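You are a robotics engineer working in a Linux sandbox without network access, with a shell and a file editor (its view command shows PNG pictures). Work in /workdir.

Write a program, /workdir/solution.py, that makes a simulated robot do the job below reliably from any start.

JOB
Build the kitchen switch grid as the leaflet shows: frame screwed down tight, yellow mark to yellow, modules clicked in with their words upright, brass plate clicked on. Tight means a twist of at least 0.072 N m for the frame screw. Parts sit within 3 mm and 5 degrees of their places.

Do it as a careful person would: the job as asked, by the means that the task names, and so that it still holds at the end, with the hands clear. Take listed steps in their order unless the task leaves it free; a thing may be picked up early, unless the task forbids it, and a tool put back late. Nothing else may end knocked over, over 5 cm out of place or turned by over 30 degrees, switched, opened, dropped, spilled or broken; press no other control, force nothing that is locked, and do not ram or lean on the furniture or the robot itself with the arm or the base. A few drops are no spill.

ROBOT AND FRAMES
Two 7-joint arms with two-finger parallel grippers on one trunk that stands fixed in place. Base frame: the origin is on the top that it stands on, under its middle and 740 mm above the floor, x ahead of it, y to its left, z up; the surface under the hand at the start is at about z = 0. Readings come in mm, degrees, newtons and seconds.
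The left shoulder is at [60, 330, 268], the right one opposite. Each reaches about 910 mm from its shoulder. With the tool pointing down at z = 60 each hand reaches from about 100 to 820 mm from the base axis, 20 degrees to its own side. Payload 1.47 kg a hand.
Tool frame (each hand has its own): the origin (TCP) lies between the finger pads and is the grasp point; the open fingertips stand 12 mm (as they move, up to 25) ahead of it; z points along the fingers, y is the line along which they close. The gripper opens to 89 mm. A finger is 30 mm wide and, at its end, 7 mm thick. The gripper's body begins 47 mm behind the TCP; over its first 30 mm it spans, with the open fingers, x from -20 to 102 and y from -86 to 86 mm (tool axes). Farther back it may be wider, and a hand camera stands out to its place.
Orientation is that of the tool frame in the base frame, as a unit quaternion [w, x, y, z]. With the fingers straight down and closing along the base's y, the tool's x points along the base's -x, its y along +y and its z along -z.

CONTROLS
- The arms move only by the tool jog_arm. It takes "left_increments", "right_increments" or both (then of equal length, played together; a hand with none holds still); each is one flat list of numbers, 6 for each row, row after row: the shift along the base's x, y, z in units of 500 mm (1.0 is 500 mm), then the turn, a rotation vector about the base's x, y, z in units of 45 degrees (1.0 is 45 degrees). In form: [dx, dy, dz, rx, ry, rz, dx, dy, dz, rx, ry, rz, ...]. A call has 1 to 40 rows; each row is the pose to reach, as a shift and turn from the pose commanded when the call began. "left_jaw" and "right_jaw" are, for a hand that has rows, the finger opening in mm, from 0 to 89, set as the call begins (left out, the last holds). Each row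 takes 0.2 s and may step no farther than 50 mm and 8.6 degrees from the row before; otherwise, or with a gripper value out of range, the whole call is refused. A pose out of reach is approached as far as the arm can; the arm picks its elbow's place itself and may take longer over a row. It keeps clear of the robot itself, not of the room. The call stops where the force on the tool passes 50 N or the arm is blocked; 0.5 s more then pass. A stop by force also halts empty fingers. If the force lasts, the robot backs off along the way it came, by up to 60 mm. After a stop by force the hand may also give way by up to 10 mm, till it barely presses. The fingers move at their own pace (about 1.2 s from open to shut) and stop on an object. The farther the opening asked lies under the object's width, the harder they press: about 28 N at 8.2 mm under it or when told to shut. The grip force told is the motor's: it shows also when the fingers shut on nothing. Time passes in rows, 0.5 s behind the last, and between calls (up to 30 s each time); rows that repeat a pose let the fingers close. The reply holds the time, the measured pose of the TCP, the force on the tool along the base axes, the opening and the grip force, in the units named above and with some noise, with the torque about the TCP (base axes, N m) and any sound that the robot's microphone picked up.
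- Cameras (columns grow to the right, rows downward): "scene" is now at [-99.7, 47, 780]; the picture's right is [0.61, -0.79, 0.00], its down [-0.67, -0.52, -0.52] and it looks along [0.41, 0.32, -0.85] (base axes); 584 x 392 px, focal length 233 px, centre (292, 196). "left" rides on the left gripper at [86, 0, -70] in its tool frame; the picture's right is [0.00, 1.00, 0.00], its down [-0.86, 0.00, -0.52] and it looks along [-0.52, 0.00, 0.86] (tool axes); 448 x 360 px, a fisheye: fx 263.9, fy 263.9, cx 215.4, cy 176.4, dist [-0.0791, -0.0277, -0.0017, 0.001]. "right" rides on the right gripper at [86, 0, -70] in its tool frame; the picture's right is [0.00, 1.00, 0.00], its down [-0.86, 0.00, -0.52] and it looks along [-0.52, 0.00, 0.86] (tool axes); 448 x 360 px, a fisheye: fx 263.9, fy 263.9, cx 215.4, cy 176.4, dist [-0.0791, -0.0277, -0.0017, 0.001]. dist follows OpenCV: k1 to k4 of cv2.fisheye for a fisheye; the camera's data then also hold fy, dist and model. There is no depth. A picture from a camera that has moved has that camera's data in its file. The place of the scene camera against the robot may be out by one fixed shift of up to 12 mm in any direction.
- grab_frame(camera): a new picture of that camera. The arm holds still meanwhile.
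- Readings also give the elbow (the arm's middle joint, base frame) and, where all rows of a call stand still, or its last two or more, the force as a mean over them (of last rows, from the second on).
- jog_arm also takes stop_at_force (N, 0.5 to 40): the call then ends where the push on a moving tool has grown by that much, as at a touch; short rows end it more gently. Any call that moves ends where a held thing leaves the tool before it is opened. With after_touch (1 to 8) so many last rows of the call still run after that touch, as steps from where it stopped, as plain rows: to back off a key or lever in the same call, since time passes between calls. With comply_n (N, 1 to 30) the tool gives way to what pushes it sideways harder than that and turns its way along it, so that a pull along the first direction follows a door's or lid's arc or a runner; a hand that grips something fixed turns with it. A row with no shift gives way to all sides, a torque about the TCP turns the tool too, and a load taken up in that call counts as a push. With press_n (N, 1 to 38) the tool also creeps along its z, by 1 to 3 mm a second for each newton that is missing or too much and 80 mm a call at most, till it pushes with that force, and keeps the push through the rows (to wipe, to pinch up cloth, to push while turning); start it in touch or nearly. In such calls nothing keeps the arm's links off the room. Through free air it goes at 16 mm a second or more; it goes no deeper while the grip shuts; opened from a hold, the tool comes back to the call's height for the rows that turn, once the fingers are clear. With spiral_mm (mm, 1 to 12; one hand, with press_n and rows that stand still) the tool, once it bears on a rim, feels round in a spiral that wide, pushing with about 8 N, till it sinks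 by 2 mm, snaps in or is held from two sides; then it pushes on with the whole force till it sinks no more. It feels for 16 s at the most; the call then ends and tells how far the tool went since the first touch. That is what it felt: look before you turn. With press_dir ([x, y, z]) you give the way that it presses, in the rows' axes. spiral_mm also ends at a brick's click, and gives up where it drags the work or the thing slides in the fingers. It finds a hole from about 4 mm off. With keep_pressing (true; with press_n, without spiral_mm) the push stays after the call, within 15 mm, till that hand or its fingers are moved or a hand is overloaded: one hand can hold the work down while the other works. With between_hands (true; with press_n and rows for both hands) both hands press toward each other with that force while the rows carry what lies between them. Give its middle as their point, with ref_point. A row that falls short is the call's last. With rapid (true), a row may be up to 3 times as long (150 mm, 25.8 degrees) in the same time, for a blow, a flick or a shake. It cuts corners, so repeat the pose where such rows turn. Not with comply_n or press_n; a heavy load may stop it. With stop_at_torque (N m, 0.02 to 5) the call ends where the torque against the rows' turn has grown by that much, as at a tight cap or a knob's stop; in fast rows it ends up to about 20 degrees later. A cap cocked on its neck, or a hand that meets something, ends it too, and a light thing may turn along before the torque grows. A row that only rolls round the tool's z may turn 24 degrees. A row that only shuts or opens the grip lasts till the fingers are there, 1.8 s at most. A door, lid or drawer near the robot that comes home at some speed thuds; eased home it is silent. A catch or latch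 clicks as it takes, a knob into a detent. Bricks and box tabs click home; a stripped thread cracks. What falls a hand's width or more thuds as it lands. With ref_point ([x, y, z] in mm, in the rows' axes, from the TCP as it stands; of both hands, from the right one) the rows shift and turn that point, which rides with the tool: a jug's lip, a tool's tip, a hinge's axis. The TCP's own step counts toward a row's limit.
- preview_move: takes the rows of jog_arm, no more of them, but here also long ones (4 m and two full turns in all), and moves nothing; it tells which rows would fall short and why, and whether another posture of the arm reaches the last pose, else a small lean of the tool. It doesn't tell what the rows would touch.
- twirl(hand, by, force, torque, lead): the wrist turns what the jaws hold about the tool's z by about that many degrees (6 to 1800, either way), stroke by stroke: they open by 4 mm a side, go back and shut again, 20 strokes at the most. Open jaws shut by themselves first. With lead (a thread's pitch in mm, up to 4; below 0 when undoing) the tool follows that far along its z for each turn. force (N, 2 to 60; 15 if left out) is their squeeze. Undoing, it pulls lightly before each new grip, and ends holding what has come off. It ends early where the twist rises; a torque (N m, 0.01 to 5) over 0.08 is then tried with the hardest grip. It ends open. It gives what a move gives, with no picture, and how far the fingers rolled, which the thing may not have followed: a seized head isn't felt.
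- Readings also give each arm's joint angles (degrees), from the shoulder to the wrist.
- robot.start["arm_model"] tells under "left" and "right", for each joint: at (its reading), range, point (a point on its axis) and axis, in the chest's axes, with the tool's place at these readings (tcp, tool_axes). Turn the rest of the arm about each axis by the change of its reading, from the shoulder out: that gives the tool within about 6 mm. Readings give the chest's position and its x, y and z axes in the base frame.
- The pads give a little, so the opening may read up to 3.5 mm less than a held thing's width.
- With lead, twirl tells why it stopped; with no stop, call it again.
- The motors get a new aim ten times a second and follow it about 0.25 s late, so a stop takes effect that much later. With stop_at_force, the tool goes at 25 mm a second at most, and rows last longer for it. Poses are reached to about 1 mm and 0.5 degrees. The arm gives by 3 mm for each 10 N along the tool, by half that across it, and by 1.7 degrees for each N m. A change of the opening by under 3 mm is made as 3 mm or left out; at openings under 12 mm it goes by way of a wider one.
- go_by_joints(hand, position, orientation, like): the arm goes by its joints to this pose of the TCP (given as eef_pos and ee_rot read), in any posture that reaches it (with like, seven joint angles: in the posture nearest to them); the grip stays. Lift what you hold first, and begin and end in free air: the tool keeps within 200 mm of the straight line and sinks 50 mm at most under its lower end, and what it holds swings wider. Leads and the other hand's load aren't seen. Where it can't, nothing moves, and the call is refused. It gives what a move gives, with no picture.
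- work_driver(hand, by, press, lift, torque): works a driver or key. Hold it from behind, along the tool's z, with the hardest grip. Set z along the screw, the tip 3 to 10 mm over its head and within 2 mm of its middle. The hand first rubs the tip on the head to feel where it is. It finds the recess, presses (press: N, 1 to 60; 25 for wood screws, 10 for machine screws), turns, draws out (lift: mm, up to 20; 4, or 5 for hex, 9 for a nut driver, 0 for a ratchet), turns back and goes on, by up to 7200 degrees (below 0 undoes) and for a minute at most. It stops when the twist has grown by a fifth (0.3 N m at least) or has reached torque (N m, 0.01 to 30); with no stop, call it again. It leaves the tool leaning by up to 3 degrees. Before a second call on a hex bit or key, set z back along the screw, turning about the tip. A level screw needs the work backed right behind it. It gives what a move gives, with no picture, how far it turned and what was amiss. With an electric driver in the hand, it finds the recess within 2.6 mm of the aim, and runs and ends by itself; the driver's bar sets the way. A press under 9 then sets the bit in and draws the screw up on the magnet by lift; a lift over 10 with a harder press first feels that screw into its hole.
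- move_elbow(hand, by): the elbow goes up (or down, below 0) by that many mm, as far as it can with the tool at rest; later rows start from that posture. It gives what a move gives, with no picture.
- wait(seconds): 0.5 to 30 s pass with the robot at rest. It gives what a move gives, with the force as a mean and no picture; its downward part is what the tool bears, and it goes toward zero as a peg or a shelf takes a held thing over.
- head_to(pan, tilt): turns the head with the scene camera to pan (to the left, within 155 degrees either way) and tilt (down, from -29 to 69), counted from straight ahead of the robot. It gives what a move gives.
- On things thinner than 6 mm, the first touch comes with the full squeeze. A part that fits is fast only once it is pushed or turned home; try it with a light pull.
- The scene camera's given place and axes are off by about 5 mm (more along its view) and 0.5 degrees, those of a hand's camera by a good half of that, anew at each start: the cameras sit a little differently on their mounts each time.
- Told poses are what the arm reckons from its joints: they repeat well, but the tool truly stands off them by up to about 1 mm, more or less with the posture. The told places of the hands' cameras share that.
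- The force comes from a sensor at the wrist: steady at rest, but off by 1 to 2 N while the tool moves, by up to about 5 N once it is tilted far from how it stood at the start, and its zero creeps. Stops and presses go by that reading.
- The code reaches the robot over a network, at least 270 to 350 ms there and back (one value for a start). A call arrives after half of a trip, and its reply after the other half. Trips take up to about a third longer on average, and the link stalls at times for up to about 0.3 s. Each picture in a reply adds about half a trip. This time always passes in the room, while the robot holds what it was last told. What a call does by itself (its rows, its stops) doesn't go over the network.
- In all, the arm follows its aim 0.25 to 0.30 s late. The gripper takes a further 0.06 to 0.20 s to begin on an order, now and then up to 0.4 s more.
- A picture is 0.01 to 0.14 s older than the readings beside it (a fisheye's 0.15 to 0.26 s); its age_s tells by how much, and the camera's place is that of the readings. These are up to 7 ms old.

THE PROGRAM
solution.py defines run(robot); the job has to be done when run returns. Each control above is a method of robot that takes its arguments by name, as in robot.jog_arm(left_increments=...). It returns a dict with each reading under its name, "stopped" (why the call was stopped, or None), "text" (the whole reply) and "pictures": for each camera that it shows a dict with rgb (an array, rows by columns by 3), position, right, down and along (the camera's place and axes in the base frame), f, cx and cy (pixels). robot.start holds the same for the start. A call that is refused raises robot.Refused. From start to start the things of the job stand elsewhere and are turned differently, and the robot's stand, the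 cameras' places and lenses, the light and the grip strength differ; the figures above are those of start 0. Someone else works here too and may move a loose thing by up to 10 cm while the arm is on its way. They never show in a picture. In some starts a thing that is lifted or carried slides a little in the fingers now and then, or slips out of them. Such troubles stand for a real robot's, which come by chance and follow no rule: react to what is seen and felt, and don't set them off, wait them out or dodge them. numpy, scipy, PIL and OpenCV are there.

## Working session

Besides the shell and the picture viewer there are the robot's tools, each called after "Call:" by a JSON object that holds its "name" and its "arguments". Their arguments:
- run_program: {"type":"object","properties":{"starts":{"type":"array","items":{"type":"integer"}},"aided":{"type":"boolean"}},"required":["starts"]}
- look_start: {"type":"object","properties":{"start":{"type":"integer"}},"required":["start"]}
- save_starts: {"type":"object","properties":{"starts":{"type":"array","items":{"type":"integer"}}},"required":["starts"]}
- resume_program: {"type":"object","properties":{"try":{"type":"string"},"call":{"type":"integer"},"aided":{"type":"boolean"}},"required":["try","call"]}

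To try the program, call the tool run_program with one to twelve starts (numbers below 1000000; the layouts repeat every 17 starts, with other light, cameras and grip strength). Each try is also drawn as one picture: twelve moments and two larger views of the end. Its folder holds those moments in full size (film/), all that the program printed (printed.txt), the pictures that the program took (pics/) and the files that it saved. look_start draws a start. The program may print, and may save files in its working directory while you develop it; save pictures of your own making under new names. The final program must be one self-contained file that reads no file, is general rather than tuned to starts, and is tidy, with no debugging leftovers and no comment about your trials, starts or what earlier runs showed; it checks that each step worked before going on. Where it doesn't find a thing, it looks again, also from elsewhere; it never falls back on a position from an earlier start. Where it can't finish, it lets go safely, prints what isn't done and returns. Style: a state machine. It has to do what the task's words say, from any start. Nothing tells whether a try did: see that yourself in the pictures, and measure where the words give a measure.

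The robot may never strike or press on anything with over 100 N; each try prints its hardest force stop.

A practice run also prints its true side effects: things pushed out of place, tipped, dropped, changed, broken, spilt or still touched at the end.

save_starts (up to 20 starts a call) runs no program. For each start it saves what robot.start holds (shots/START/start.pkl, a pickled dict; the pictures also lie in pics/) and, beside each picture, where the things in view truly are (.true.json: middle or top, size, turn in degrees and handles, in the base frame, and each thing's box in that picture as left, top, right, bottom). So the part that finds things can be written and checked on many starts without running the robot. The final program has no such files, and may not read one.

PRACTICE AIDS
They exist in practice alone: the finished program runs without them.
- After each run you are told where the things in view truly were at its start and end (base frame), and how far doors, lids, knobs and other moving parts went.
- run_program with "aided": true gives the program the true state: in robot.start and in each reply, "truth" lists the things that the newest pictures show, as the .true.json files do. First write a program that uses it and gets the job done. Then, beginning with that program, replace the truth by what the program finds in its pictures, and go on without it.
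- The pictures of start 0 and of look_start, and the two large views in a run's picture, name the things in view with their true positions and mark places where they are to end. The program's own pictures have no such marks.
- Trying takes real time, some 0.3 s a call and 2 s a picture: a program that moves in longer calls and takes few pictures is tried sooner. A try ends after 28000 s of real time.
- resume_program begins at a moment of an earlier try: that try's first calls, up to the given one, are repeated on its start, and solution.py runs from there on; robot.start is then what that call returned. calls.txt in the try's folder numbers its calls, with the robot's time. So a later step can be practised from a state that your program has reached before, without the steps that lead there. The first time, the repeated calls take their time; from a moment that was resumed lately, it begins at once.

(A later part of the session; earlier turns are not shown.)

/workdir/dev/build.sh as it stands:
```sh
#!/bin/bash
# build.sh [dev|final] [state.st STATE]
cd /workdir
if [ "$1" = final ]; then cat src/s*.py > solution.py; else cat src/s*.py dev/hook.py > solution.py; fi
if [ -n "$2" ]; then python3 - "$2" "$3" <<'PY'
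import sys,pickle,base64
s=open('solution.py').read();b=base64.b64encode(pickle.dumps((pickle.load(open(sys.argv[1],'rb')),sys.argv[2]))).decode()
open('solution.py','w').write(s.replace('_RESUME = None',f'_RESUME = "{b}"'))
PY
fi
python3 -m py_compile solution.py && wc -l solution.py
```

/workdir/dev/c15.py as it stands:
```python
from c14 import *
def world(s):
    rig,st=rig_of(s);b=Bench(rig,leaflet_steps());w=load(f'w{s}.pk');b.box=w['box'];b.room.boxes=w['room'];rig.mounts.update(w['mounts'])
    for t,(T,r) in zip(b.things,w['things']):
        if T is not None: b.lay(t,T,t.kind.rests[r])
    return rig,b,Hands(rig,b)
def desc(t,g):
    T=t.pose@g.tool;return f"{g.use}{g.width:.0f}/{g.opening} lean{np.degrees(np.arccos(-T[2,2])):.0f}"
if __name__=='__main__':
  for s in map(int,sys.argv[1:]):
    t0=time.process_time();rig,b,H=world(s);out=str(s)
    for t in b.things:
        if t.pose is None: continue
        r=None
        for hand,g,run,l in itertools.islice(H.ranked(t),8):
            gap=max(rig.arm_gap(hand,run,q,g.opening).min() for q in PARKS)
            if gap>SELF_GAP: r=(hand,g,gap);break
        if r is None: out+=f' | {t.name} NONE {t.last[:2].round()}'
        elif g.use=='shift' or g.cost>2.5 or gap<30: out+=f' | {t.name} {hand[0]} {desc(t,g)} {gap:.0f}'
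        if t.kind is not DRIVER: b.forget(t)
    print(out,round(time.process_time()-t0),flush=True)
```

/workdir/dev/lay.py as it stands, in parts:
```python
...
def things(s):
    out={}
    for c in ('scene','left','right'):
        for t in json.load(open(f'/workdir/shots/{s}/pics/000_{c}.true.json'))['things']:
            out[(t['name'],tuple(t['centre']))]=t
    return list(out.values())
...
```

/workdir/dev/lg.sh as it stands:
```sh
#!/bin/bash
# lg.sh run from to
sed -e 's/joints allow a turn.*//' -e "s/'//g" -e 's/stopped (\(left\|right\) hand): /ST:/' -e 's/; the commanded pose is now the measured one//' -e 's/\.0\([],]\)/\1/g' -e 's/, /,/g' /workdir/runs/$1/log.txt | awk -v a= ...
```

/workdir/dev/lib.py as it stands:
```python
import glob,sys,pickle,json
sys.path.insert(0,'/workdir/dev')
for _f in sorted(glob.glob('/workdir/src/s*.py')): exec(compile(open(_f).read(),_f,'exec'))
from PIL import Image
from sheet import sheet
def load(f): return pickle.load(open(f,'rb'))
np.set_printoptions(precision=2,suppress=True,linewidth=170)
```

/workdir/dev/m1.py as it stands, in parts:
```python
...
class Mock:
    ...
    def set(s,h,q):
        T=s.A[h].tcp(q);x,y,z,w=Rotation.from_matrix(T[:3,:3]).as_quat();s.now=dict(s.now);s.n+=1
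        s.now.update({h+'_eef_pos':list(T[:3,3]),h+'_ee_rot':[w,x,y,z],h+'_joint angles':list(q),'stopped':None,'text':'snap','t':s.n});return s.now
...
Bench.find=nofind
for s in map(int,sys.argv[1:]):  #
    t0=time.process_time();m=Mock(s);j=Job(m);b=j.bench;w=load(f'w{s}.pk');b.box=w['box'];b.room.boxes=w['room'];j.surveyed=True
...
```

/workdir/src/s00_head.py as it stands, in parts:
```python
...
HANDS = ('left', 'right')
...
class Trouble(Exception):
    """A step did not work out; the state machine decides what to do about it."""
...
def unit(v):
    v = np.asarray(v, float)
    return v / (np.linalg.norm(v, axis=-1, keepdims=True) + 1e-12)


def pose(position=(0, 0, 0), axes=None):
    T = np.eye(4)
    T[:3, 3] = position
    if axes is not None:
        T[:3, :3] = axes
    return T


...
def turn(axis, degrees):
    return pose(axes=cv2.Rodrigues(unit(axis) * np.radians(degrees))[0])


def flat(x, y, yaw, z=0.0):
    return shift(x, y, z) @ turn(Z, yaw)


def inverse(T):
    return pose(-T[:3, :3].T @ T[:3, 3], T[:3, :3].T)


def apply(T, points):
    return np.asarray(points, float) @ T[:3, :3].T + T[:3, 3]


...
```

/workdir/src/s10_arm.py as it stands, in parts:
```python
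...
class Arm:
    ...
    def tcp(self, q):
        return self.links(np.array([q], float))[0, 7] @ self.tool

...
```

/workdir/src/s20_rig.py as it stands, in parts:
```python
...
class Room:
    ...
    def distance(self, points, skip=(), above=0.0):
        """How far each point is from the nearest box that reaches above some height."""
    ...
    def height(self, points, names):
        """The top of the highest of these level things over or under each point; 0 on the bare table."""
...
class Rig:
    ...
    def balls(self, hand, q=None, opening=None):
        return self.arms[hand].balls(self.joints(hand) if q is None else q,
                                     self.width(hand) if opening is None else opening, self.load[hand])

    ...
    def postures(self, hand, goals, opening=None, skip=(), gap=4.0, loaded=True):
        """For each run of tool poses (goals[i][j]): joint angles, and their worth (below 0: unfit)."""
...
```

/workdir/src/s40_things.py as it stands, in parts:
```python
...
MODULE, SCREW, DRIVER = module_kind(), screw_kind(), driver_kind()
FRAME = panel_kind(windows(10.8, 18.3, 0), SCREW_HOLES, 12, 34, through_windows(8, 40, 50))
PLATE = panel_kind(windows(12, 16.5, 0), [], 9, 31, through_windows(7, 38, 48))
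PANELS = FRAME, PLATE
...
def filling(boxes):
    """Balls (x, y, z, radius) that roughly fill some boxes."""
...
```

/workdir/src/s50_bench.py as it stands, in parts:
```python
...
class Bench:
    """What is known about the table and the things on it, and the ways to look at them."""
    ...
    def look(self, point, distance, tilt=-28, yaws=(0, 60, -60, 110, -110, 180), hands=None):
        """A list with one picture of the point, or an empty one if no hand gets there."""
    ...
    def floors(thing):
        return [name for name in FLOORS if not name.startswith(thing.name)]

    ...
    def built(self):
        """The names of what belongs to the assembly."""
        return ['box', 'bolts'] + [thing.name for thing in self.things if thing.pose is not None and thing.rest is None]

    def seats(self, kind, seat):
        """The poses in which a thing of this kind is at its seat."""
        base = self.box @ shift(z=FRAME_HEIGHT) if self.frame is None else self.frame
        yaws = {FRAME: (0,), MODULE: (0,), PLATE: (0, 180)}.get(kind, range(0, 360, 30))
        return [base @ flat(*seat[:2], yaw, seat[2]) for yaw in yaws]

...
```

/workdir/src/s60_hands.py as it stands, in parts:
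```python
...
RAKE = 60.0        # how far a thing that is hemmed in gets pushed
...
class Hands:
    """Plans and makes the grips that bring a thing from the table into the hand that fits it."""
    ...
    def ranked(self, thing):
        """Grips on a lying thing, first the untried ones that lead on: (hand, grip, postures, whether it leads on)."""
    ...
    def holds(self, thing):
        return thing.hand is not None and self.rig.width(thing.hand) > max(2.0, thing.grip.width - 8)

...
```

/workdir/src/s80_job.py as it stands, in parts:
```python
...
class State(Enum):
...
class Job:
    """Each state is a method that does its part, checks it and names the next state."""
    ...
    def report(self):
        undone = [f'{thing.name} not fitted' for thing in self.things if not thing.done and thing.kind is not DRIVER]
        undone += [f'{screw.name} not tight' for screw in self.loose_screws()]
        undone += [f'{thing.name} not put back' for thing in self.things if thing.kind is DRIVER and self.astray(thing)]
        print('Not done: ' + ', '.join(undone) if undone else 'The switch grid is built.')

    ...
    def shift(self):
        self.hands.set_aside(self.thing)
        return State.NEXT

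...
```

```bash
cd /workdir && dev/lg.sh 047_start110 40 72 260; grep -n "50 N\|passed" runs/047_start110/log.txt | cut -c1-300 | head; cat > solution.py <<'EOF'
def run(robot):
    print(robot.start['text'][:1500])
    print(robot.start.get('truth'))
EOF
```

```text
  40 snap left
  42 snap right
== pick_frame call 42 cpu 29
  44 t129 jog_a l {left_jaw: 50,d: [0,0,0,0,0,0]} [741.3,90.1,123.2] F [0.4,0.3,0.2] Tz -0.01 w 50.0  
  45 preview every row is in reach
   grip left fit 40 50 lean 10 [768.7,67,34.1] True
  46 snap left
   settle 0.75 rest 0 [-0.7,0.2,-0] 21
  47 t132 jog_a l {d: [6.2,2.4,-39.6,-0.2,0.1,-0.2]} [748.2,92,83.4] F [0.1,0.7,0.1] Tz -0.03 w 50.0  
  48 t136 jog_a l {stop_at_force: 3,d: [5.7,2.2,-34.5,0,0,0]} [753.9,94.9,48.6] F [-0.2,0.2,-0.6] Tz -0.01 w 50.0  
  49 t138 jog_a l {left_jaw: 0,d: [0,0,0,0,0,0]} [753.7,94.2,48.8] F [0.2,-0.3,-0.2] Tz 0.0 w 41.3  
  50 t141 jog_a l {d: [-7.3,-2.8,69.3,0,0,0]} [746.6,91.1,118.6] F [0.5,-0.3,-1.5] Tz 0.01 w 41.3  
== fit_frame call 50 cpu 30
  52 t144 jog_a l {d: [-0.6,0.2,-29.5,-0.1,-0,0.1]} [545.4,-8.7,101.7] F [0.4,0.2,-1.2] Tz -0.02 w 40.9  
  53 snap left
  54 t146 jog_a r {right_jaw: 89,d: [0,0,0,0,0,0]} [233.9,-196.2,208] F [-0.6,1.2,0.8] Tz 0.0 w 88.9  
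  56 snap right
   held vs nominal [0.4,-1.5,0.6,-3.3,0.2,0] change [0.5,-0.4,-0.7,-0.2,3.3,0] offs [[-0.3,0.1,0.6,-0.06],[0.5,-0.4,-0.1,0.03]] like [0.59,0.66]
  57 preview every row is in reach
  58 t154 jog_a l {d: [1.1,-0.3,-4.6,-0.2,3.4,-0.1]} [547.2,-9.9,97.5] F [0.3,0.1,-1.4] Tz 0.0 w 40.9  
  59 snap left
  60 t156 jog_a r {right_jaw: 89,d: [0,0,0,0,0,0]} [614.4,-116.8,188.7] F [-0.3,0.8,0.2] Tz 0.02 w 88.9  
  62 snap right
   held vs nominal [0.3,-1.6,0.7,-3.5,0.2,-0] change [0.1,0.1,-0.1,0,0.2,0.1] offs [[-0.6,0.1,0.6,0],[0.3,-0.4,0.2,0.01]] like [0.62,0.69]
  63 preview every row is in reach
  64 t160 jog_a l {d: [-0.1,0.1,0.2,0,0.2,-0]} [546.8,-9.7,97.1] F [0.1,-0.1,-1.1] Tz 0.0 w 40.9  
  65 t162 jog_a l {stop_at_force: 3,d: [0,0,-24,-0,-0,-0]} [546.8,-9.3,85.8] F [0.2,0.2,-1.3] Tz -0.01 w 40.9 stopped in row 10 (left hand): the force on the tool changed by as much as was asked; the commanded pose now l 
  66 t180 jog_a l {press_n: 6,spiral_mm: 3,press_dir: [0,0,-1],d: [0,0,0,0,0,0]} [547.6,-9,77.7] F [-0.5,0.6,6.1] Tz -0.38 w 40.9  the left tool went since the first touch: [-0.1,0.9,-0.6]
  67 t182 jog_a l {press_n: 1,comply_n: 1,d: [0,0,0,0,0,0]} [547.5,-9.1,78.5] F [-0.8,0.7,2.1] Tz -0.06 w 40.9  
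  68 t184 jog_a l {left_jaw: 50,d: [0,0,0,0,0,0]} [547.6,-9.2,77.5] F [0.3,0.1,0] Tz -0.01 w 50.0  
  69 t186 jog_a l {d: [-10,-0.6,108.5,0.1,0.4,0.1]} [537.4,-9.8,186.1] F [0.4,0.6,0] Tz -0.01 w 50.0  
  70 snap left
== pick_leftscrew call 70 cpu 30
  72 t194 jog_a l {left_jaw: 16,d: [0,0,0,0,0,0]} [333.2,55.4,99.5] F [0.2,0.2,0] Tz 0.0 w 16.1  
118:  103 t266 jog_a r {'press_n': 3, 'spiral_mm': 3, 'press_dir': [0, 0, -1], 'd': [0.0, 0.0, 0.0, 0.0, 0.0, 0.0]} [604.9, -40.7, 87.1] F [0.7, -0.7, 1.0] Tz -0.01 w 8.8 stopped in row 3 (right hand): the force on the tool passed its limit at 50 N (the readings are from after the the right tool wen
```

Call:
{"name": "resume_program", "arguments": {"try": "046_start110", "call": 59}}

```text
start 110: the program ran to its end; ended at 161 s after 0 calls; force stops 0; side effects: gs frame is still touched; picture: runs/048_start110/film.png
truly, at the start (base frame, mm): grid frame middle [768.0, 67.0, 28.0], turned -159.0 degrees; frame screw middle [305.0, -46.0, 3.0], turned 89.0 degrees; frame screw middle [322.0, 63.0, 3.0], turned -89.0 degrees; oven switch middle [282.0, 177.0, 13.0], turned 171.0 degrees; hob switch middle [389.0, -184.0, 13.0], turned -93.0 degrees; fridge switch middle [406.0, 136.0, 13.0], turned 97.0 degrees; neon indicator middle [231.0, -147.0, 13.0], turned -141.0 degrees; fuse module middle [603.0, 87.0, 12.0], turned -15.0 degrees; fuse module middle [506.0, 130.0, 12.0], turned -163.0 degrees; brass cover plate middle [820.0, -203.0, 27.0], turned 179.0 degrees; leaflet middle [458.0, -350.0, 133.0], turned -176.0 degrees; screw block middle [335.0, -115.0, 10.0], turned 180.0 degrees; cross screwdriver middle [127.0, 1.0, 15.0], turned -108.0 degrees
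truly, at the end (base frame, mm): grid frame middle [551.0, -41.0, 56.0], turned 180.0 degrees; frame screw middle [305.0, -46.0, 3.0], turned 89.0 degrees; frame screw middle [322.0, 63.0, 3.0], turned -89.0 degrees; oven switch middle [282.0, 177.0, 13.0], turned 171.0 degrees; hob switch middle [389.0, -184.0, 13.0], turned -93.0 degrees; fridge switch middle [406.0, 136.0, 13.0], turned 97.0 degrees; neon indicator middle [231.0, -147.0, 13.0], turned -141.0 degrees; fuse module middle [603.0, 87.0, 12.0], turned -15.0 degrees; fuse module middle [506.0, 130.0, 12.0], turned -163.0 degrees; brass cover plate middle [820.0, -203.0, 27.0], turned 179.0 degrees; screw block middle [335.0, -115.0, 10.0], turned 180.0 degrees; batten rest middle [768.0, 67.0, 11.0], turned -159.0 degrees; batten rest middle [820.0, -203.0, 11.0], turned 179.0 degrees; leaflet middle [458.0, -350.0, 133.0], turned -176.0 degrees; cross screwdriver middle [127.0, 1.0, 15.0], turned -108.0 degrees
t: 160.3
left_eef_pos: [537.3, -11.5, 83.1]
left_ee_rot: [0.056, 0.706, 0.703, 0.058]
left_force: [-15.8, 4.0, 7.3]
left_ft_torque: [0.29, 0.52, 0.07]
left_grip_width: 20.3
left_gripper_force: 8.9
left_joint angles: [36.1, 27.6, 1.0, 107.1, -10.0, 38.4, 134.3]
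left_elbow: [207.1, 222.0, 503.1]
right_eef_pos: [613.9, -117.0, 188.6]
right_ee_rot: [-0.093, 0.885, -0.411, -0.197]
right_force: [-0.8, 1.2, 0.6]
right_ft_torque: [-0.18, -0.12, 0.02]
right_grip_width: 88.9
right_gripper_force: 0.2
right_joint angles: [11.2, 35.7, 1.7, 74.6, 21.5, 82.4, 57.2]
right_elbow: [268.9, -286.9, 474.8]
left joints allow a turn about the tool's z of: [340.0, -80.0]
chest position: [0.0, -0.1, 268.0]
chest axes: [[1.0, 0.0, 0.0001], [0.0, 1.0, 0.0], [-0.0001, 0.0, 1.0]]
head pan, tilt: [6.3, 56.9]
stopped in row 10 (left hand): the held thing left the tool; the commanded pose is now the measured one
None
```

Call:
{"name": "resume_program", "arguments": {"try": "046_start110", "call": 60}}

```text
start 110: the program ran to its end; ended at 179 s after 0 calls; force stops 0; side effects: gs frame is still touched; picture: runs/049_start110/film.png
truly, at the start (base frame, mm): grid frame middle [768.0, 67.0, 28.0], turned -159.0 degrees; frame screw middle [305.0, -46.0, 3.0], turned 89.0 degrees; frame screw middle [322.0, 63.0, 3.0], turned -89.0 degrees; oven switch middle [282.0, 177.0, 13.0], turned 171.0 degrees; hob switch middle [389.0, -184.0, 13.0], turned -93.0 degrees; fridge switch middle [406.0, 136.0, 13.0], turned 97.0 degrees; neon indicator middle [231.0, -147.0, 13.0], turned -141.0 degrees; fuse module middle [603.0, 87.0, 12.0], turned -15.0 degrees; fuse module middle [506.0, 130.0, 12.0], turned -163.0 degrees; brass cover plate middle [820.0, -203.0, 27.0], turned 179.0 degrees; leaflet middle [458.0, -350.0, 133.0], turned -176.0 degrees; screw block middle [335.0, -115.0, 10.0], turned 180.0 degrees; cross screwdriver middle [127.0, 1.0, 15.0], turned -108.0 degrees
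truly, at the end (base frame, mm): grid frame middle [550.0, -40.0, 56.0], turned 179.0 degrees; frame screw middle [305.0, -46.0, 3.0], turned 89.0 degrees; frame screw middle [322.0, 63.0, 3.0], turned -89.0 degrees; oven switch middle [282.0, 177.0, 13.0], turned 171.0 degrees; hob switch middle [389.0, -184.0, 13.0], turned -93.0 degrees; fridge switch middle [406.0, 136.0, 13.0], turned 97.0 degrees; neon indicator middle [231.0, -147.0, 13.0], turned -141.0 degrees; fuse module middle [603.0, 87.0, 12.0], turned -15.0 degrees; fuse module middle [506.0, 130.0, 12.0], turned -163.0 degrees; brass cover plate middle [820.0, -203.0, 27.0], turned 179.0 degrees; batten rest middle [768.0, 67.0, 11.0], turned -159.0 degrees; screw block middle [335.0, -115.0, 10.0], turned 180.0 degrees; batten rest middle [820.0, -203.0, 11.0], turned 179.0 degrees; leaflet middle [458.0, -350.0, 133.0], turned -176.0 degrees; cross screwdriver middle [127.0, 1.0, 15.0], turned -108.0 degrees
t: 178.9
left_eef_pos: [546.8, -9.4, 76.6]
left_ee_rot: [0.061, 0.709, 0.7, 0.056]
left_force: [3.7, -0.2, 3.0]
left_mean force: [0.33, 0.38, 4.31]
left_ft_torque: [-0.33, 0.22, 0.35]
left_grip_width: 41.3
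left_gripper_force: 27.1
left_joint angles: [36.0, 29.0, 0.2, 106.2, -8.7, 37.1, 132.0]
left_elbow: [211.8, 219.9, 498.9]
right_eef_pos: [614.1, -116.8, 188.6]
right_ee_rot: [-0.093, 0.885, -0.41, -0.197]
right_force: [-0.8, 1.2, 0.6]
right_mean force: [-0.78, 1.11, 0.57]
right_ft_torque: [-0.18, -0.12, 0.01]
right_grip_width: 88.9
right_gripper_force: 0.0
right_joint angles: [11.2, 35.7, 1.7, 74.6, 21.5, 82.4, 57.2]
right_elbow: [269.0, -287.3, 475.0]
left joints allow a turn about the tool's z of: [340.0, -80.0]
the left tool went since the first touch: [0.5, 0.6, -0.3]
chest position: [0.0, -0.1, 268.0]
chest axes: [[1.0, 0.0, 0.0], [0.0, 1.0, 0.0], [0.0, 0.0, 1.0]]
head pan, tilt: [6.3, 56.9]
None
```

```bash
cd /workdir && nproc && free -g | head -2 && cat dev/c14.py | head -30 && cat dev/build_drop.sh && cat dev/drop*.py 2>/dev/null | head -80; ls dev/w*.pk | wc -l
```

```text
2
               total        used        free      shared  buff/cache   available
Mem:               3           0           3           0           0           3
from data import *
def tpart(t,kind):
    if kind is MODULE: return flat(*t['centre'][:2],t['yaw']+180)@shift(3.5)@kind.rests[0].pose
    if kind is DRIVER: return flat(*t['centre'][:2],t['yaw']+180)@shift(-102)@kind.rests[0].pose
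    return tpose(t)@kind.rests[0].pose
KEY={'frame':'grid frame','left screw':'frame screw','right screw':'frame screw','screwdriver':'driver','brass plate':'brass'}
def key(t): return KEY.get(t.name) or [w for w in('oven','hob','fridge','neon','fuse') if w in t.name][0]
if __name__=='__main__':
  for s in (map(int,sys.argv[1:]) if sys.argv[1:] else range(17)):
    t0=time.process_time();rig,st=rig_of(s);b=Bench(rig,leaflet_steps());ok=b.spot_box(start_views(rig,st)[0])
    L=tpose(tt(s,'leaflet')[0])@shift(0,-96);e0=err(b.leaflet,L)[[0,1,5]]
    V=views(rig,s,'survey')+views(rig,s,'box');b.calibrate(V);b.survey(V)
    out=f"{s} {ok} box {err(b.box,tbox(s))[[0,1,5]].round(1)} leaf {e0.round()} {err(b.leaflet,L)[[0,1,5]].round()}"
    for t in b.things:
        if t.pose is None: out+=f' | {t.name} MISSING';continue
        tr=min(tt(s,key(t)),key=lambda u:np.linalg.norm(u['centre'][:2]-t.last[:2]));r=t.kind.rests[0].pose
        if t.kind is SCREW:
            d=np.linalg.norm(tr['centre'][:2]-t.last[:2])
            if d>6: out+=f' | {t.name} {d:.0f}'
            continue
        e=err(t.pose@inverse(t.rest.pose),tpart(tr,t.kind)@inverse(r))[[0,1,5]]
        if t.kind is PLATE: e[2]=wrap(e[2],180)
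        if t.rest is not t.kind.rests[0] or np.abs(e).max()>4: out+=f' | {t.name} r{t.kind.rests.index(t.rest)} {e.round()}'
    if 'block' not in b.room.boxes or np.linalg.norm(b.room.boxes['block'][0][0][:2,3]-tt(s,'screw block')[0]['centre'][:2])>4: out+=' | block'
    print(out,round(time.process_time()-t0),flush=True)
    pickle.dump(dict(box=b.box,room=b.room.boxes,things=[(t.pose,t.kind.rests.index(t.rest) if t.rest else 0) for t in b.things],mounts=rig.mounts),open(f'w{s}.pk','wb'))
#!/bin/bash
# build_drop.sh "{'*':1}" [state.st STATE]
cd /workdir; spec="$1"; shift; dev/build.sh dev "$@"; sed "s/DROPSPEC/$spec/" dev/drop.py >> solution.py; python3 -m py_compile solution.py


# ---- development: deliberate drops at random places of the carrying paths
_follow = Rig.follow
_D = dict(left={}, rng=None, busy=False, n=0)
_DROPS = DROPSPEC
def _follow2(self, hand, route, splits=3):
    job = _S['job']; t = job and job.thing
    if _D['rng'] is None: _D['rng'] = np.random.default_rng(int(self.robot.start['pictures']['left']['rgb'].sum()) if 'rgb' in self.robot.start['pictures']['left'] else 1)
    if not t or t.hand != hand or _D['busy'] or not len(route): return _follow(self, hand, route, splits)
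    rng = _D['rng']; left = _D['left'].setdefault(t.name, _DROPS.get(t.name, _DROPS.get('*', 0)))
    if left <= 0 or (t.grip.use == 'pass' and rng.random() < 0.5): return _follow(self, hand, route, splits)
    _D['left'][t.name] -= 1; _D['busy'] = True
    try:
        k = rng.integers(len(route)); _follow(self, hand, route[:k]); here = self.joints(hand)
        _follow(self, hand, [here + (route[k] - here) * rng.uniform(0.05, 1)])
    finally: _D['busy'] = False
    _say('## DROP', t.name, _r(apply(self.tool(hand) @ t.in_hand, (0, 0, t.kind.middle))))
    job.troubles = job.turns = 0; _D['n'] += 1
    self.jaws(hand, t.grip.opening + 2); self.jaws(hand, 0)
    raise Trouble('DROP')
Rig.follow = _follow2
_nx = Job.next
def _next(self):
    if self.thing and self.thing.done and self.thing.name == list(_DROPS)[-1] and not self.thing.hand and not (self.thing.kind is DRIVER and self.astray(self.thing)): print('drops made', _D['n']); return State.END
    return _nx(self)
Job.next = _next
MOST_TROUBLES = 10
17
```

```bash
cd /workdir/dev && cat > m3.py <<'EOF'
# fuzz: random drops and moves in the kinematic mock.  m3.py P seed...
import sys,io,contextlib,os
os.environ['OMP_NUM_THREADS']=os.environ['OPENBLAS_NUM_THREADS']='1'
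src=open('m1.py').read()
pre,post=src.split("for s in map(int,sys.argv[1:]):  #")
exec(pre)
cv2.setNumThreads(1)
V=os.environ.get('V');W=dict(job=None,truth={},rng=None,log=[],p=0,n={})
def say(*a):
    W['log'].append(' '.join(map(str,a)))
    if V: print(*a,flush=True)
_lay=Bench.lay
def lay(self,t,T,rest=None): _lay(self,t,T,rest);W['truth'][t]=(T,rest)
Bench.lay=lay
def land(t,xy,spread,moved=False):
    b,rng=W['job'].bench,W['rng'];k=t.kind;balls=filling(k.bulk)
    for i in range(3000):
        rest=k.rests[0 if rng.random()<0.55 or moved else rng.integers(len(k.rests))]
        if k in PANELS: rest=k.rests[1]
        p=np.r_[xy+rng.normal(size=2)*(spread+i/10),0]
        fl=b.room.height(p,b.floors(t)) if k not in PANELS and k is not DRIVER and not moved else 0
        if fl>40 and (k is SCREW and np.abs(apply(inverse(b.box),p)[:2]).max()<50): continue
        if 40<fl<60: fl=50
        mid=apply(rest.pose,(0,0,k.middle));T=flat(*p[:2],rng.uniform(0,360),fl)@shift(-mid[0],-mid[1])@rest.pose
        c=apply(T,balls[:,:3])
        q=apply(inverse(b.box),p)
        if q[1]<-290 or q[1]>330 or p[0]<-60: continue
        if (b.room.distance(c,(t.name,),fl+1)-np.minimum(balls[:,3],5 if k in PANELS else 99)).min()>0 and (b.room.height(c,b.floors(t))<=fl+0.1).all(): return T,rest
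    return T,rest
def maybe_drop(m,hand,kind):
    j=W['job'];t=j.thing;rng=W['rng']
    if not t or t.hand!=hand or m.now[hand+'_grip_width']<1 or W['n'].get(t,0)>=2 or rng.random()>W['p']*(2 if t.kind in (DRIVER,FRAME,PLATE) else 1): return False
    W['n'][t]=W['n'].get(t,0)+1;return True
_go=Mock.go_by_joints
def go(s,hand,position,orientation,like):
    if maybe_drop(s,hand,0):
        j=W['job'];t=j.thing;q=s.q(hand);r=s.set(hand,q+(np.array(like)-q)*W['rng'].uniform(0.05,1))
        at=apply(s.A[hand].tcp(s.q(hand))@t.in_hand,(0,0,t.kind.middle));T,rest=W['truth'][t]=land(t,at[:2],25)
        say('## drop',t.name,apply(T,(0,0,t.kind.middle)).round(),'rest',t.kind.rests.index(rest));s.now[hand+'_grip_width']=0;s.now['stopped']='left the tool';return s.now
    return _go(s,hand,position,orientation,like)
Mock.go_by_joints=go
def find(self,t):
    T,rest=W['truth'][t];p=apply(T,(0,0,t.kind.middle))
    if not (self.look(p,min(240,130+1.5*t.kind.size),-10) or self.look(p,260,0)): raise Trouble('cannot look')
    self.lay(t,T,rest or t.kind.rests[0])
Bench.find=find
Bench.assembly=lambda s:(0,0)
_rp=Hands.ready_to_push
def rp(self,t,ch):
    h,a,b=_rp(self,t,ch);way=unit((b-a)[:3,3]);T,rest=W['truth'][t];T=pose(RAKE*way)@T
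    T[2,3]=rest.pose[2,3]+self.rig.room.height(apply(T,(0,0,t.kind.middle)),self.bench.floors(t));W['truth'][t]=T,rest;return h,a,b
Hands.ready_to_push=rp
def wrapst(name):
    f=getattr(Job,name)
    def g(self):
        t=self.thing
        if name=='pick' and t not in W['n'] and t.kind not in PANELS and W['rng'].random()<W['p']:
            W['n'][t]=0;T,rest=W['truth'][t]=land(t,t.last[:2]+80*turn(Z,W['rng'].uniform(0,360))[:2,0],10,True);self.bench.lay(t,T,rest);say('## moved',t.name,t.last.round())
        if name not in('next','recover'): say('==',name,t and t.name,t and t.hand,t and t.hand and t.grip.use,t and t.last.round())
        try: return f(self)
        except Trouble as e: say('!!',name,t and t.name,type(e).__name__,e);raise
        except Exception:
            import traceback;say('!!EXC',traceback.format_exc()[-600:]);return State.END
    setattr(Job,name,g)
for st in State:
    if st is not State.END: wrapst(st.name.lower())
def start(seed,p):
    s=seed%17;m=Mock(s);j=Job(m);b=j.bench;w=load(f'w{s}.pk');b.box=w['box'];b.room.boxes=w['room'];j.surveyed=True
    W.update(job=j,truth={},rng=np.random.default_rng(seed),log=[],p=p,n={})
    for t,(T,r) in zip(b.things,w['things']):
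        if T is not None: b.lay(t,T,t.kind.rests[r])
    for t in b.things:
        if t.pose is None: b.lay(t,*land(t,b.box[:2,3],150,True))
    return j
if __name__=='__main__':
  for seed in map(int,sys.argv[2:]):
    t0=time.process_time();j=start(seed,float(sys.argv[1]));out=io.StringIO()
    with contextlib.redirect_stdout(sys.stdout if V else out): j.run(State.NEXT)
    L=W['log'];ok='is built' in out.getvalue();bad=[l for l in L if l.startswith('!!') and 'left the tool' not in l]
    from collections import Counter
    print(seed,'OK ' if ok else 'FAIL',round(time.process_time()-t0),'drops',sum(l.startswith('## drop') for l in L),'shifts',sum(l.startswith('== shift') for l in L),'' if ok else [l for l in L if l.startswith('##')][-1:],dict(Counter(l[3:80] for l in bad)),flush=True)
EOF
(timeout 560 python3 m3.py 0.15 $(seq 0 2 40) > f0.txt 2>&1 & timeout 560 python3 m3.py 0.15 $(seq 1 2 40) > f1.txt 2>&1; wait); cat f0.txt f1.txt | cut -c1-420
```

```text
0 OK  67 drops 4 shifts 0  {}
2 OK  43 drops 6 shifts 1  {'pick fridge switch HemmedIn no hand gets at the fridge switch': 2}
4 FAIL 19 drops 3 shifts 4 ['## drop screwdriver [ 193. -123.   15.] rest 0'] {'put_back screwdriver Refusal out of reach of the left arm': 14}
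6 FAIL 41 drops 4 shifts 6 ['## drop screwdriver [ 324. -275.   15.] rest 0'] {'put_back screwdriver Refusal out of reach of the left arm': 14}
8 OK  40 drops 6 shifts 1  {}
10 FAIL 25 drops 4 shifts 13 ['## drop screwdriver [421.   4.  15.] rest 0'] {'pick screwdriver HemmedIn no hand gets at the screwdriver': 1, 'hand_over screwdriver Askew the hands cannot pass the screwdriver': 1, 'shift screwdriver Askew the hands cannot pass the screwdriver': 12, 'give_up screwdriver Askew the hands cannot pass the screwdriver': 1}
12 OK  52 drops 10 shifts 6  {}
14 FAIL 28 drops 2 shifts 0 ['## drop screwdriver [344.   7.  15.] rest 0'] {'pick screwdriver HemmedIn no hand gets at the screwdriver': 14}
16 FAIL 24 drops 3 shifts 13 ['## drop screwdriver [ 262. -207.   15.] rest 0'] {'hand_over screwdriver Askew the hands cannot pass the screwdriver': 1, 'shift screwdriver Askew the hands cannot pass the screwdriver': 13, 'give_up screwdriver Askew the hands cannot pass the screwdriver': 1}
18 OK  44 drops 4 shifts 1  {}
20 FAIL 79 drops 5 shifts 2 ['## moved screwdriver [ 133. -391.   15.]'] {'pick screwdriver HemmedIn no hand gets at the screwdriver': 9, 'rake screwdriver Trouble no hand can push the screwdriver': 7}
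22 OK  46 drops 5 shifts 3  {'pick hob switch HemmedIn no hand gets at the hob switch': 1}
1 OK  47 drops 8 shifts 2  {}
3 FAIL 35 drops 7 shifts 15 ['## drop screwdriver [390. 108.  15.] rest 0'] {'hand_over screwdriver Askew the hands cannot pass the screwdriver': 1, 'shift screwdriver Askew the hands cannot pass the screwdriver': 13, 'give_up screwdriver Askew the hands cannot pass the screwdriver': 1}
5 OK  56 drops 8 shifts 4  {}
7 FAIL 24 drops 3 shifts 13 ['## drop screwdriver [156.  31.  15.] rest 0'] {'pick right screw HemmedIn no hand gets at the right screw': 1, 'hand_over screwdriver Askew the hands cannot pass the screwdriver': 1, 'shift screwdriver Askew the hands cannot pass the screwdriver': 13, 'give_up screwdriver Askew the hands cannot pass the screwdriver': 1}
9 OK  62 drops 5 shifts 4  {'pick screwdriver HemmedIn no hand gets at the screwdriver': 3, 'pick fridge switch HemmedIn no hand gets at the fridge switch': 1}
11 OK  38 drops 7 shifts 1  {}
13 FAIL 31 drops 3 shifts 16 ['## drop screwdriver [193. -66.  15.] rest 0'] {'hand_over screwdriver Askew the hands cannot pass the screwdriver': 1, 'shift screwdriver Askew the hands cannot pass the screwdriver': 14, 'give_up screwdriver Askew the hands cannot pass the screwdriver': 1}
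15 OK  47 drops 4 shifts 3  {'pick left screw HemmedIn no hand gets at the left screw': 1, 'pick right screw HemmedIn no hand gets at the right screw': 1}
17 OK  70 drops 7 shifts 1  {'pick middle fuse HemmedIn no hand gets at the middle fuse': 1}
19 OK  38 drops 4 shifts 4  {'put_back screwdriver Refusal out of reach of the left arm': 3}
21 OK  51 drops 11 shifts 1  {}
23 FAIL 19 drops 2 shifts 0 ['## drop screwdriver [218.   9.  15.] rest 0'] {'pick screwdriver HemmedIn no hand gets at the screwdriver': 8, 'rake screwdriver Trouble no hand can push the screwdriver': 7}
25 FAIL 2 drops 1 shifts 0 ['## drop frame [880. -35.  12.] rest 1'] {'find frame Trouble cannot look': 15}
```

```bash
cd /workdir/dev && cat > q30.py <<'EOF'
import sys;sys.argv=['x','0']
exec(open('m3.py').read().split("if __name__=='__main__':\n  for seed")[0])
j=start(8,0);b,H=j.bench,j.hands;t=b.things[0];t.home=t.pose
b.lay(t,b.seats(FRAME,t.seat)[0],FRAME.rests[1])
for h,g,run,l in H.ranked(t): print(h,FRAME.holds.index(g),g.cost,l,run[-1].round())
for h in HANDS:
    print(h,[round(float(H.rig.postures(h,[[shift(z=z)@t.pose@g.tool for z in(80,-12)]],g.width,b.built(),loaded=False)[1][0])) for g in FRAME.holds])
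EOF
python3 q30.py; V=1 python3 m3.py 0.15 14 | tail -42 | head -24;  V=1 python3 m3.py 0.15 23 | tail -36 | head -8; python3 -c "
import pickle
for s in (14,6): print(pickle.load(open(f'w{s}.pk','rb'))['box'][:2,3])"
```

```text
right 0 0.0 False [ 33.  32.   0.  99.  -0.  49. -57.]
right 6 0.0 False [ 28.  27.   0. 107.  -0.  46. -62.]
left 0 0.0 False [ 35.  34.   0.  96.  -0.  51. 125.]
left 6 0.0 False [ 39.  41.   0.  84.  -0.  55. 129.]
right 1 2.0 False [ 33.  32.   0.  99.  -0.  49. 123.]
right 7 2.0 False [ 28.  27.   0. 107.  -0.  46. 118.]
left 1 2.0 False [ 35.  34.   0.  96.  -0.  51. -55.]
left 7 2.0 False [ 39.  41.   0.  84.  -0.  55. -51.]
right 8 10.0 False [ 29.  22.   0. 118.  -9.  32. -53.]
right 2 10.0 False [ 35.  27.   0. 109. -10.  36. -48.]
right 10 10.0 False [ 26.  33.   0.  95.   5.  61. -67.]
right 4 10.0 False [ 31.  39.   0.  86.   6.  64. -62.]
left 2 10.0 False [ 36.  29.   0. 106. -10.  37. 134.]
left 8 10.0 False [ 41.  36.   0.  95. -10.  42. 138.]
left 4 10.0 False [ 33.  41.   0.  82.   6.  65. 120.]
left 10 10.0 False [ 37.  49.   0.  68.   6.  71. 124.]
right 9 12.0 False [ 29.  22.   0. 118.  -9.  32. 127.]
right 3 12.0 False [ 35.  27.   0. 109. -10.  36. 132.]
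right 11 12.0 False [ 26.  33.   0.  95.   5.  61. 113.]
right 5 12.0 False [ 31.  39.   0.  86.   6.  64. 118.]
left 3 12.0 False [ 36.  29.   0. 106. -10.  37. -46.]
left 5 12.0 False [ 33.  41.   0.  82.   6.  65. -60.]
left 11 12.0 False [ 37.  49.   0.  68.   6.  71. -56.]
left 9 12.0 False [ 41.  36.   0.  95. -10.  42. -42.]
left [-52, -52, -53, -53, -53, -53, -52, -52, -53, -53, -53, -53]
right [-52, -52, -53, -53, -53, -53, -52, -52, -53, -53, -53, -53]
!! pick screwdriver HemmedIn no hand gets at the screwdriver
PICK: no hand gets at the screwdriver
== rake screwdriver None None [402.  -9.  15.]
== find screwdriver None None [402.  -9.  15.]
== pick screwdriver None None [344.   7.  15.]
!! pick screwdriver HemmedIn no hand gets at the screwdriver
PICK: no hand gets at the screwdriver
== find screwdriver None None [344.   7.  15.]
== pick screwdriver None None [344.   7.  15.]
!! pick screwdriver HemmedIn no hand gets at the screwdriver
PICK: no hand gets at the screwdriver
== rake screwdriver None None [344.   7.  15.]
== find screwdriver None None [344.   7.  15.]
== pick screwdriver None None [402.  -9.  15.]
!! pick screwdriver HemmedIn no hand gets at the screwdriver
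PICK: no hand gets at the screwdriver
== find screwdriver None None [402.  -9.  15.]
== pick screwdriver None None [402.  -9.  15.]
!! pick screwdriver HemmedIn no hand gets at the screwdriver
PICK: no hand gets at the screwdriver
== rake screwdriver None None [402.  -9.  15.]
== find screwdriver None None [402.  -9.  15.]
== pick screwdriver None None [344.   7.  15.]
!! pick screwdriver HemmedIn no hand gets at the screwdriver
== pick screwdriver None None [218.   9.  15.]
!! pick screwdriver HemmedIn no hand gets at the screwdriver
PICK: no hand gets at the screwdriver
== find screwdriver None None [218.   9.  15.]
== pick screwdriver None None [218.   9.  15.]
!! pick screwdriver HemmedIn no hand gets at the screwdriver
PICK: no hand gets at the screwdriver
== rake screwdriver None None [218.   9.  15.]
[339.63372385 149.8356388 ]
[340.47355746  49.72339866]
```

```bash
cd /workdir && sed -n 108,126p runs/047_start110/log.txt | cut -c1-520; grep -h spiral runs/038*/log.txt runs/040*/log.txt | cut -c1-330 | sed -e "s/'//g" -e 's/, d: \[[^]]*\]//'| head -30
```

```text
  94 t244 jog_a r {'d': [0.6, 1.5, -28.8, -0.1, 0.1, 0.1]} [605.6, -38.3, 117.3] F [-0.1, 0.4, -0.6] Tz 0.0 w 8.8  
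  95 t246 jog_a r {'d': [-0.4, -1.5, -0.8, 0.1, 0.0, 0.1]} [605.4, -39.8, 115.9] F [-0.5, 0.4, -0.4] Tz -0.01 w 8.8  
  96 snap right
  97 t249 jog_a l {'left_jaw': 89.0, 'd': [0.0, 0.0, 0.0, 0.0, 0.0, 0.0]} [360.4, 71.6, 197.8] F [0.2, 0.0, -0.5] Tz -0.03 w 88.5  
  98 t251 go_by l {} [540.4, 71.8, 228.7] F [0.3, -0.2, -0.5] Tz -0.01 w 88.5  
  99 snap left
   held vs nominal [0.3, 0.1, -1.0, -0.0, 0.5, 0.0] change [-0.5, 0.1, 1.0, 0.0, 0.5, -0.0] offs [[0.2, -0.1, 0.1, -0.12], [0.3, -0.1, 0.4, -0.06]] like [0.19, 0.36]
  100 preview every row is in reach
  101 t254 jog_a r {'d': [-0.2, -0.2, -6.9, -0.3, 0.5, -0.1]} [605.6, -39.3, 108.8] F [-0.1, 0.3, -0.4] Tz -0.01 w 8.8  
  102 t258 jog_a r {'stop_at_force': 3, 'd': [0.0, 0.0, -31.0, -0.0, 0.0, 0.0]} [605.9, -40.3, 87.1] F [-0.2, -0.4, 0.3] Tz -0.01 w 8.8 stopped in row 18 (right hand): the force on the tool changed by as much as was asked; the commanded pose now  
  103 t266 jog_a r {'press_n': 3, 'spiral_mm': 3, 'press_dir': [0, 0, -1], 'd': [0.0, 0.0, 0.0, 0.0, 0.0, 0.0]} [604.9, -40.7, 87.1] F [0.7, -0.7, 1.0] Tz -0.01 w 8.8 stopped in row 3 (right hand): the force on the tool passed its limit at 50 N (the readings are from after the the right tool went since the first touch: [-0.9, -0.5, 0.0]
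  104 t268 jog_a r {'right_jaw': 20.0, 'd': [0.0, 0.0, 0.0, 0.0, 0.0, 0.0]} [605.4, -40.4, 87.4] F [0.1, 0.4, 0.0] Tz 0.0 w 19.6  
== secure_leftscrew call 104 cpu 34
  105 t270 jog_a r {'d': [0.5, 0.8, 7.0, -0.1, -0.3, 0.0]} [605.9, -40.2, 94.9] F [0.0, 0.0, -0.4] Tz -0.01 w 19.6  
  106 t272 jog_a r {'stop_at_force': 2, 'd': [0.0, 0.0, -12.0, 0.0, 0.0, 0.0]} [606.1, -40.0, 87.4] F [0.0, -0.1, -0.3] Tz 0.0 w 19.6 stopped in row 10 (right hand): the force on the tool changed by as much as was asked; the commanded pose now  
  107 t274 jog_a r {'d': [-0.7, 0.1, 3.0, -0.1, -0.3, 0.0]} [604.9, -40.2, 90.4] F [-0.1, 0.2, -0.4] Tz -0.01 w 19.6  
  108 t276 jog_a r {'right_jaw': 0.0, 'd': [0.0, 0.0, 0.0, 0.0, 0.0, 0.0]} [605.5, -40.9, 90.1] F [1.2, -2.4, -0.3] Tz -0.02 w 8.8  
  109 t337 twirl r {'by': 950, 'force': 15, 'lead': 0.7} [606.4, -40.7, 88.6] F [0.2, -0.2, -0.5] Tz -0.01 w 14.3  [29.0, 36.0, -2.0, 90.0, 1.0, 53.0, 48.0] fingers rolled: 950.0 strokes: 7
  110 t338 jog_a r {'d': [-1.0, 0.8, 0.1, -0.2, 0.6, -0.0]} [605.0, -39.9, 88.7] F [0.1, 0.2, -0.1] Tz -0.01 w 14.3  
  94 t236 jog_a l {press_n: 3, spiral_mm: 3, press_dir: [0, 0, -1]} [340.6, 305.7, 87.1] F [1.0, -0.4, 1.0] Tz 0.0 w 8.9 stopped in row 3 (left hand): it sank and bears again, or is held from two sides; the commanded pose is now th the left tool went since the first touch: [0.6, -0.2, -
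  132 t438 jog_a l {press_n: 3, spiral_mm: 3, press_dir: [0, 0, -1]} [341.2, 193.3, 87.1] F [0.9, -0.1, 1.0] Tz 0.02 w 9.2 stopped in row 3 (left hand): it sank and bears again, or is held from two sides; the commanded pose is now th the left tool went since the first touch: [0.3, -1.2,
  395 t1155 jog_a l {press_n: 8, spiral_mm: 3, press_dir: [0, 0, -1]} [308.5, 249.6, 98.4] F [0.6, 0.1, 1.5] Tz 0.01 w 31.8 stopped in row 3 (left hand): it sank and bears again, or is held from two sides; the commanded pose is now th the left tool went since the first touch: [-0.3, 0.0
  62 t171 jog_a r {press_n: 6, spiral_mm: 3, press_dir: [0, 0, -1]} [308.4, -50.8, 77.7] F [-0.1, -0.2, 0.3] Tz -0.03 w 40.3 stopped in row 3 (right hand): it sank and bears again, or is held from two sides; the commanded pose is now t the right tool went since the first touch: [-0.5, -
  101 t276 jog_a l {press_n: 3, spiral_mm: 3, press_dir: [0, 0, -1]} [339.9, 4.8, 87.1] F [0.5, -0.3, 0.1] Tz 0.01 w 8.7 stopped in row 3 (left hand): it sank and bears again, or is held from two sides; the commanded pose is now th the left tool went since the first touch: [0.7, -1.1, -
  181 t661 jog_a r {press_n: 3, spiral_mm: 3, press_dir: [0, 0, -1]} [339.5, -106.3, 89.5] F [-0.3, 1.3, 0.3] Tz 0.01 w 8.7 stopped in row 3 (right hand): it sank and bears again, or is held from two sides; the commanded pose is now t the right tool went since the first touch: [-2.5, -1
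  283 t1038 jog_a r {press_n: 8, spiral_mm: 3, press_dir: [0, 0, -1]} [371.2, -19.4, 102.1] F [-0.4, 1.9, -1.2] Tz 0.01 w 31.9 stopped in row 3 (right hand): it sank and bears again, or is held from two sides; the commanded pose is now t the right tool went since the first touch: [-0.1,
  360 t1209 jog_a r {press_n: 8, spiral_mm: 3, press_dir: [0, 0, -1]} [371.3, -80.2, 97.7] F [-0.4, 0.4, -0.6] Tz 0.01 w 31.9 stopped in row 3 (right hand): it sank and bears again, or is held from two sides; the commanded pose is now t the right tool went since the first touch: [-0.4, 
  61 t180 jog_a l {press_n: 6, spiral_mm: 3, press_dir: [0, 0, -1]} [322.1, 302.0, 78.3] F [-2.4, 0.1, 7.7] Tz -0.02 w 0.0  the left tool went since the first touch: [0.8, 2.0, 0.0]
  94 t263 jog_a l {press_n: 3, spiral_mm: 3, press_dir: [0, 0, -1]} [291.1, 356.0, 87.0] F [0.0, -1.0, 2.2] Tz 0.01 w 8.7 stopped in row 3 (left hand): it sank and bears again, or is held from two sides; the commanded pose is now th the left tool went since the first touch: [-0.6, 1.0, 
  318 t1080 jog_a l {press_n: 8, spiral_mm: 3, press_dir: [0, 0, -1]} [322.7, 269.0, 101.0] F [0.2, 0.4, 1.6] Tz 0.02 w 31.9 stopped in row 3 (left hand): it sank and bears again, or is held from two sides; the commanded pose is now th the left tool went since the first touch: [0.3, 0.4
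  394 t1288 jog_a r {press_n: 8, spiral_mm: 3, press_dir: [0, 0, -1]} [259.0, 299.3, 98.6] F [0.1, 0.2, -2.2] Tz 0.0 w 31.9 stopped in row 3 (right hand): it sank and bears again, or is held from two sides; the commanded pose is now t the right tool went since the first touch: [-0.8, 0.
  152 t479 jog_a r {press_n: 3, spiral_mm: 3, press_dir: [0, 0, -1]} [340.1, -6.1, 87.7] F [0.9, 0.1, 1.0] Tz -0.03 w 8.8 stopped in row 3 (right hand): it sank and bears again, or is held from two sides; the commanded pose is now t the right tool went since the first touch: [0.1, 0.1, 
  251 t836 jog_a l {press_n: 8, spiral_mm: 3, press_dir: [0, 0, -1]} [370.8, 81.9, 98.2] F [0.4, 0.4, 1.0] Tz -0.03 w 32.0 stopped in row 3 (left hand): it sank and bears again, or is held from two sides; the commanded pose is now th the left tool went since the first touch: [-0.2, 0.4,
  290 t916 jog_a r {press_n: 8, spiral_mm: 3, press_dir: [0, 0, -1]} [371.0, 51.7, 98.4] F [0.6, 0.8, 0.6] Tz -0.02 w 32.0 stopped in row 3 (right hand): it sank and bears again, or is held from two sides; the commanded pose is now t the right tool went since the first touch: [0.0, -0.1
  370 t1091 jog_a r {press_n: 8, spiral_mm: 3, press_dir: [0, 0, -1]} [308.3, 78.3, 98.0] F [0.5, 0.5, 1.6] Tz -0.02 w 32.0 stopped in row 3 (right hand): it sank and bears again, or is held from two sides; the commanded pose is now t the right tool went since the first touch: [-1.0, -3
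  58 t152 jog_a r {press_n: 6, spiral_mm: 3, press_dir: [0, 0, -1]} [309.6, 1.0, 77.6] F [0.1, 0.1, -1.0] Tz 0.0 w 39.9 stopped in row 3 (right hand): it sank and bears again, or is held from two sides; the commanded pose is now t the right tool went since the first touch: [0.2, 0.8, -7
  134 t586 jog_a r {press_n: 3, spiral_mm: 3, press_dir: [0, 0, -1]} [339.4, -54.9, 87.9] F [0.4, 1.1, 0.3] Tz -0.02 w 8.8 stopped in row 3 (right hand): it sank and bears again, or is held from two sides; the commanded pose is now t the right tool went since the first touch: [-1.0, -0.
  62 t160 jog_a r {press_n: 6, spiral_mm: 3, press_dir: [0, 0, -1]} [309.6, -49.8, 78.2] F [0.0, -0.2, -0.6] Tz -0.01 w 39.9 stopped in row 3 (right hand): it sank and bears again, or is held from two sides; the commanded pose is now t the right tool went since the first touch: [0.1, -0
  437 t1357 jog_a r {press_n: 8, spiral_mm: 3, press_dir: [0, 0, -1]} [310.3, -52.4, 97.7] F [0.7, 1.7, 0.8] Tz 0.0 w 32.0 stopped in row 3 (right hand): it sank and bears again, or is held from two sides; the commanded pose is now t the right tool went since the first touch: [-0.1, -3.
  477 t1439 jog_a r {press_n: 8, spiral_mm: 3, press_dir: [0, 0, -1]} [309.5, -82.0, 99.1] F [0.3, 0.3, 0.5] Tz 0.0 w 32.0 stopped in row 3 (right hand): it sank and bears again, or is held from two sides; the commanded pose is now t the right tool went since the first touch: [-0.8, -0.
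  63 t161 jog_a r {press_n: 6, spiral_mm: 3, press_dir: [0, 0, -1]} [370.4, -49.1, 78.1] F [-0.7, -0.8, 3.3] Tz 0.17 w 40.0 stopped in row 3 (right hand): it sank and bears again, or is held from two sides; the commanded pose is now t the right tool went since the first touch: [-1.1, -0
  60 t158 jog_a r {press_n: 6, spiral_mm: 3, press_dir: [0, 0, -1]} [371.2, 49.8, 78.1] F [0.7, -0.2, 0.1] Tz -0.07 w 40.0 stopped in row 3 (right hand): it sank and bears again, or is held from two sides; the commanded pose is now t the right tool went since the first touch: [-1.6, -1.
  92 t235 jog_a l {press_n: 3, spiral_mm: 3, press_dir: [0, 0, -1]} [340.7, 105.2, 87.6] F [0.6, -0.3, 0.6] Tz -0.01 w 8.9 stopped in row 3 (left hand): it sank and bears again, or is held from two sides; the commanded pose is now th the left tool went since the first touch: [1.3, 0.5, 
  168 t546 jog_a l {press_n: 3, spiral_mm: 3, press_dir: [0, 0, -1]} [340.5, -6.5, 89.1] F [1.1, -0.2, 1.0] Tz 0.01 w 8.9 stopped in row 3 (left hand): it sank and bears again, or is held from two sides; the commanded pose is now th the left tool went since the first touch: [-0.2, 0.1, 
  92 t240 jog_a r {press_n: 3, spiral_mm: 3, press_dir: [0, 0, -1]} [339.9, 105.4, 86.3] F [0.3, 0.9, 1.2] Tz 0.0 w 8.8 stopped in row 3 (right hand): it sank and bears again, or is held from two sides; the commanded pose is now t the right tool went since the first touch: [-1.1, -1.2, 
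  133 t453 jog_a r {press_n: 3, spiral_mm: 3, press_dir: [0, 0, -1]} [341.3, -4.0, 86.7] F [-0.2, -0.2, 0.6] Tz 0.01 w 8.8 stopped in row 3 (right hand): it sank and bears again, or is held from two sides; the commanded pose is now t the right tool went since the first touch: [-0.6, 1.9
  386 t1129 jog_a r {press_n: 8, spiral_mm: 3, press_dir: [0, 0, -1]} [309.4, 47.6, 96.4] F [-0.7, 0.0, 0.5] Tz -0.02 w 32.0 stopped in row 3 (right hand): it sank and bears again, or is held from two sides; the commanded pose is now t the right tool went since the first touch: [-0.1, -
  96 t237 jog_a l {press_n: 3, spiral_mm: 3, press_dir: [0, 0, -1]} [339.1, 6.4, 87.3] F [0.8, 0.3, 1.4] Tz 0.01 w 8.8 stopped in row 3 (left hand): it sank and bears again, or is held from two sides; the commanded pose is now th the left tool went since the first touch: [-2.1, 0.7, -3.
  142 t577 jog_a r {press_n: 3, spiral_mm: 3, press_dir: [0, 0, -1]} [341.6, -104.0, 89.5] F [0.0, 0.5, 0.4] Tz 0.02 w 8.8 stopped in row 3 (right hand): it sank and bears again, or is held from two sides; the commanded pose is now t the right tool went since the first touch: [0.1, -0.2
```

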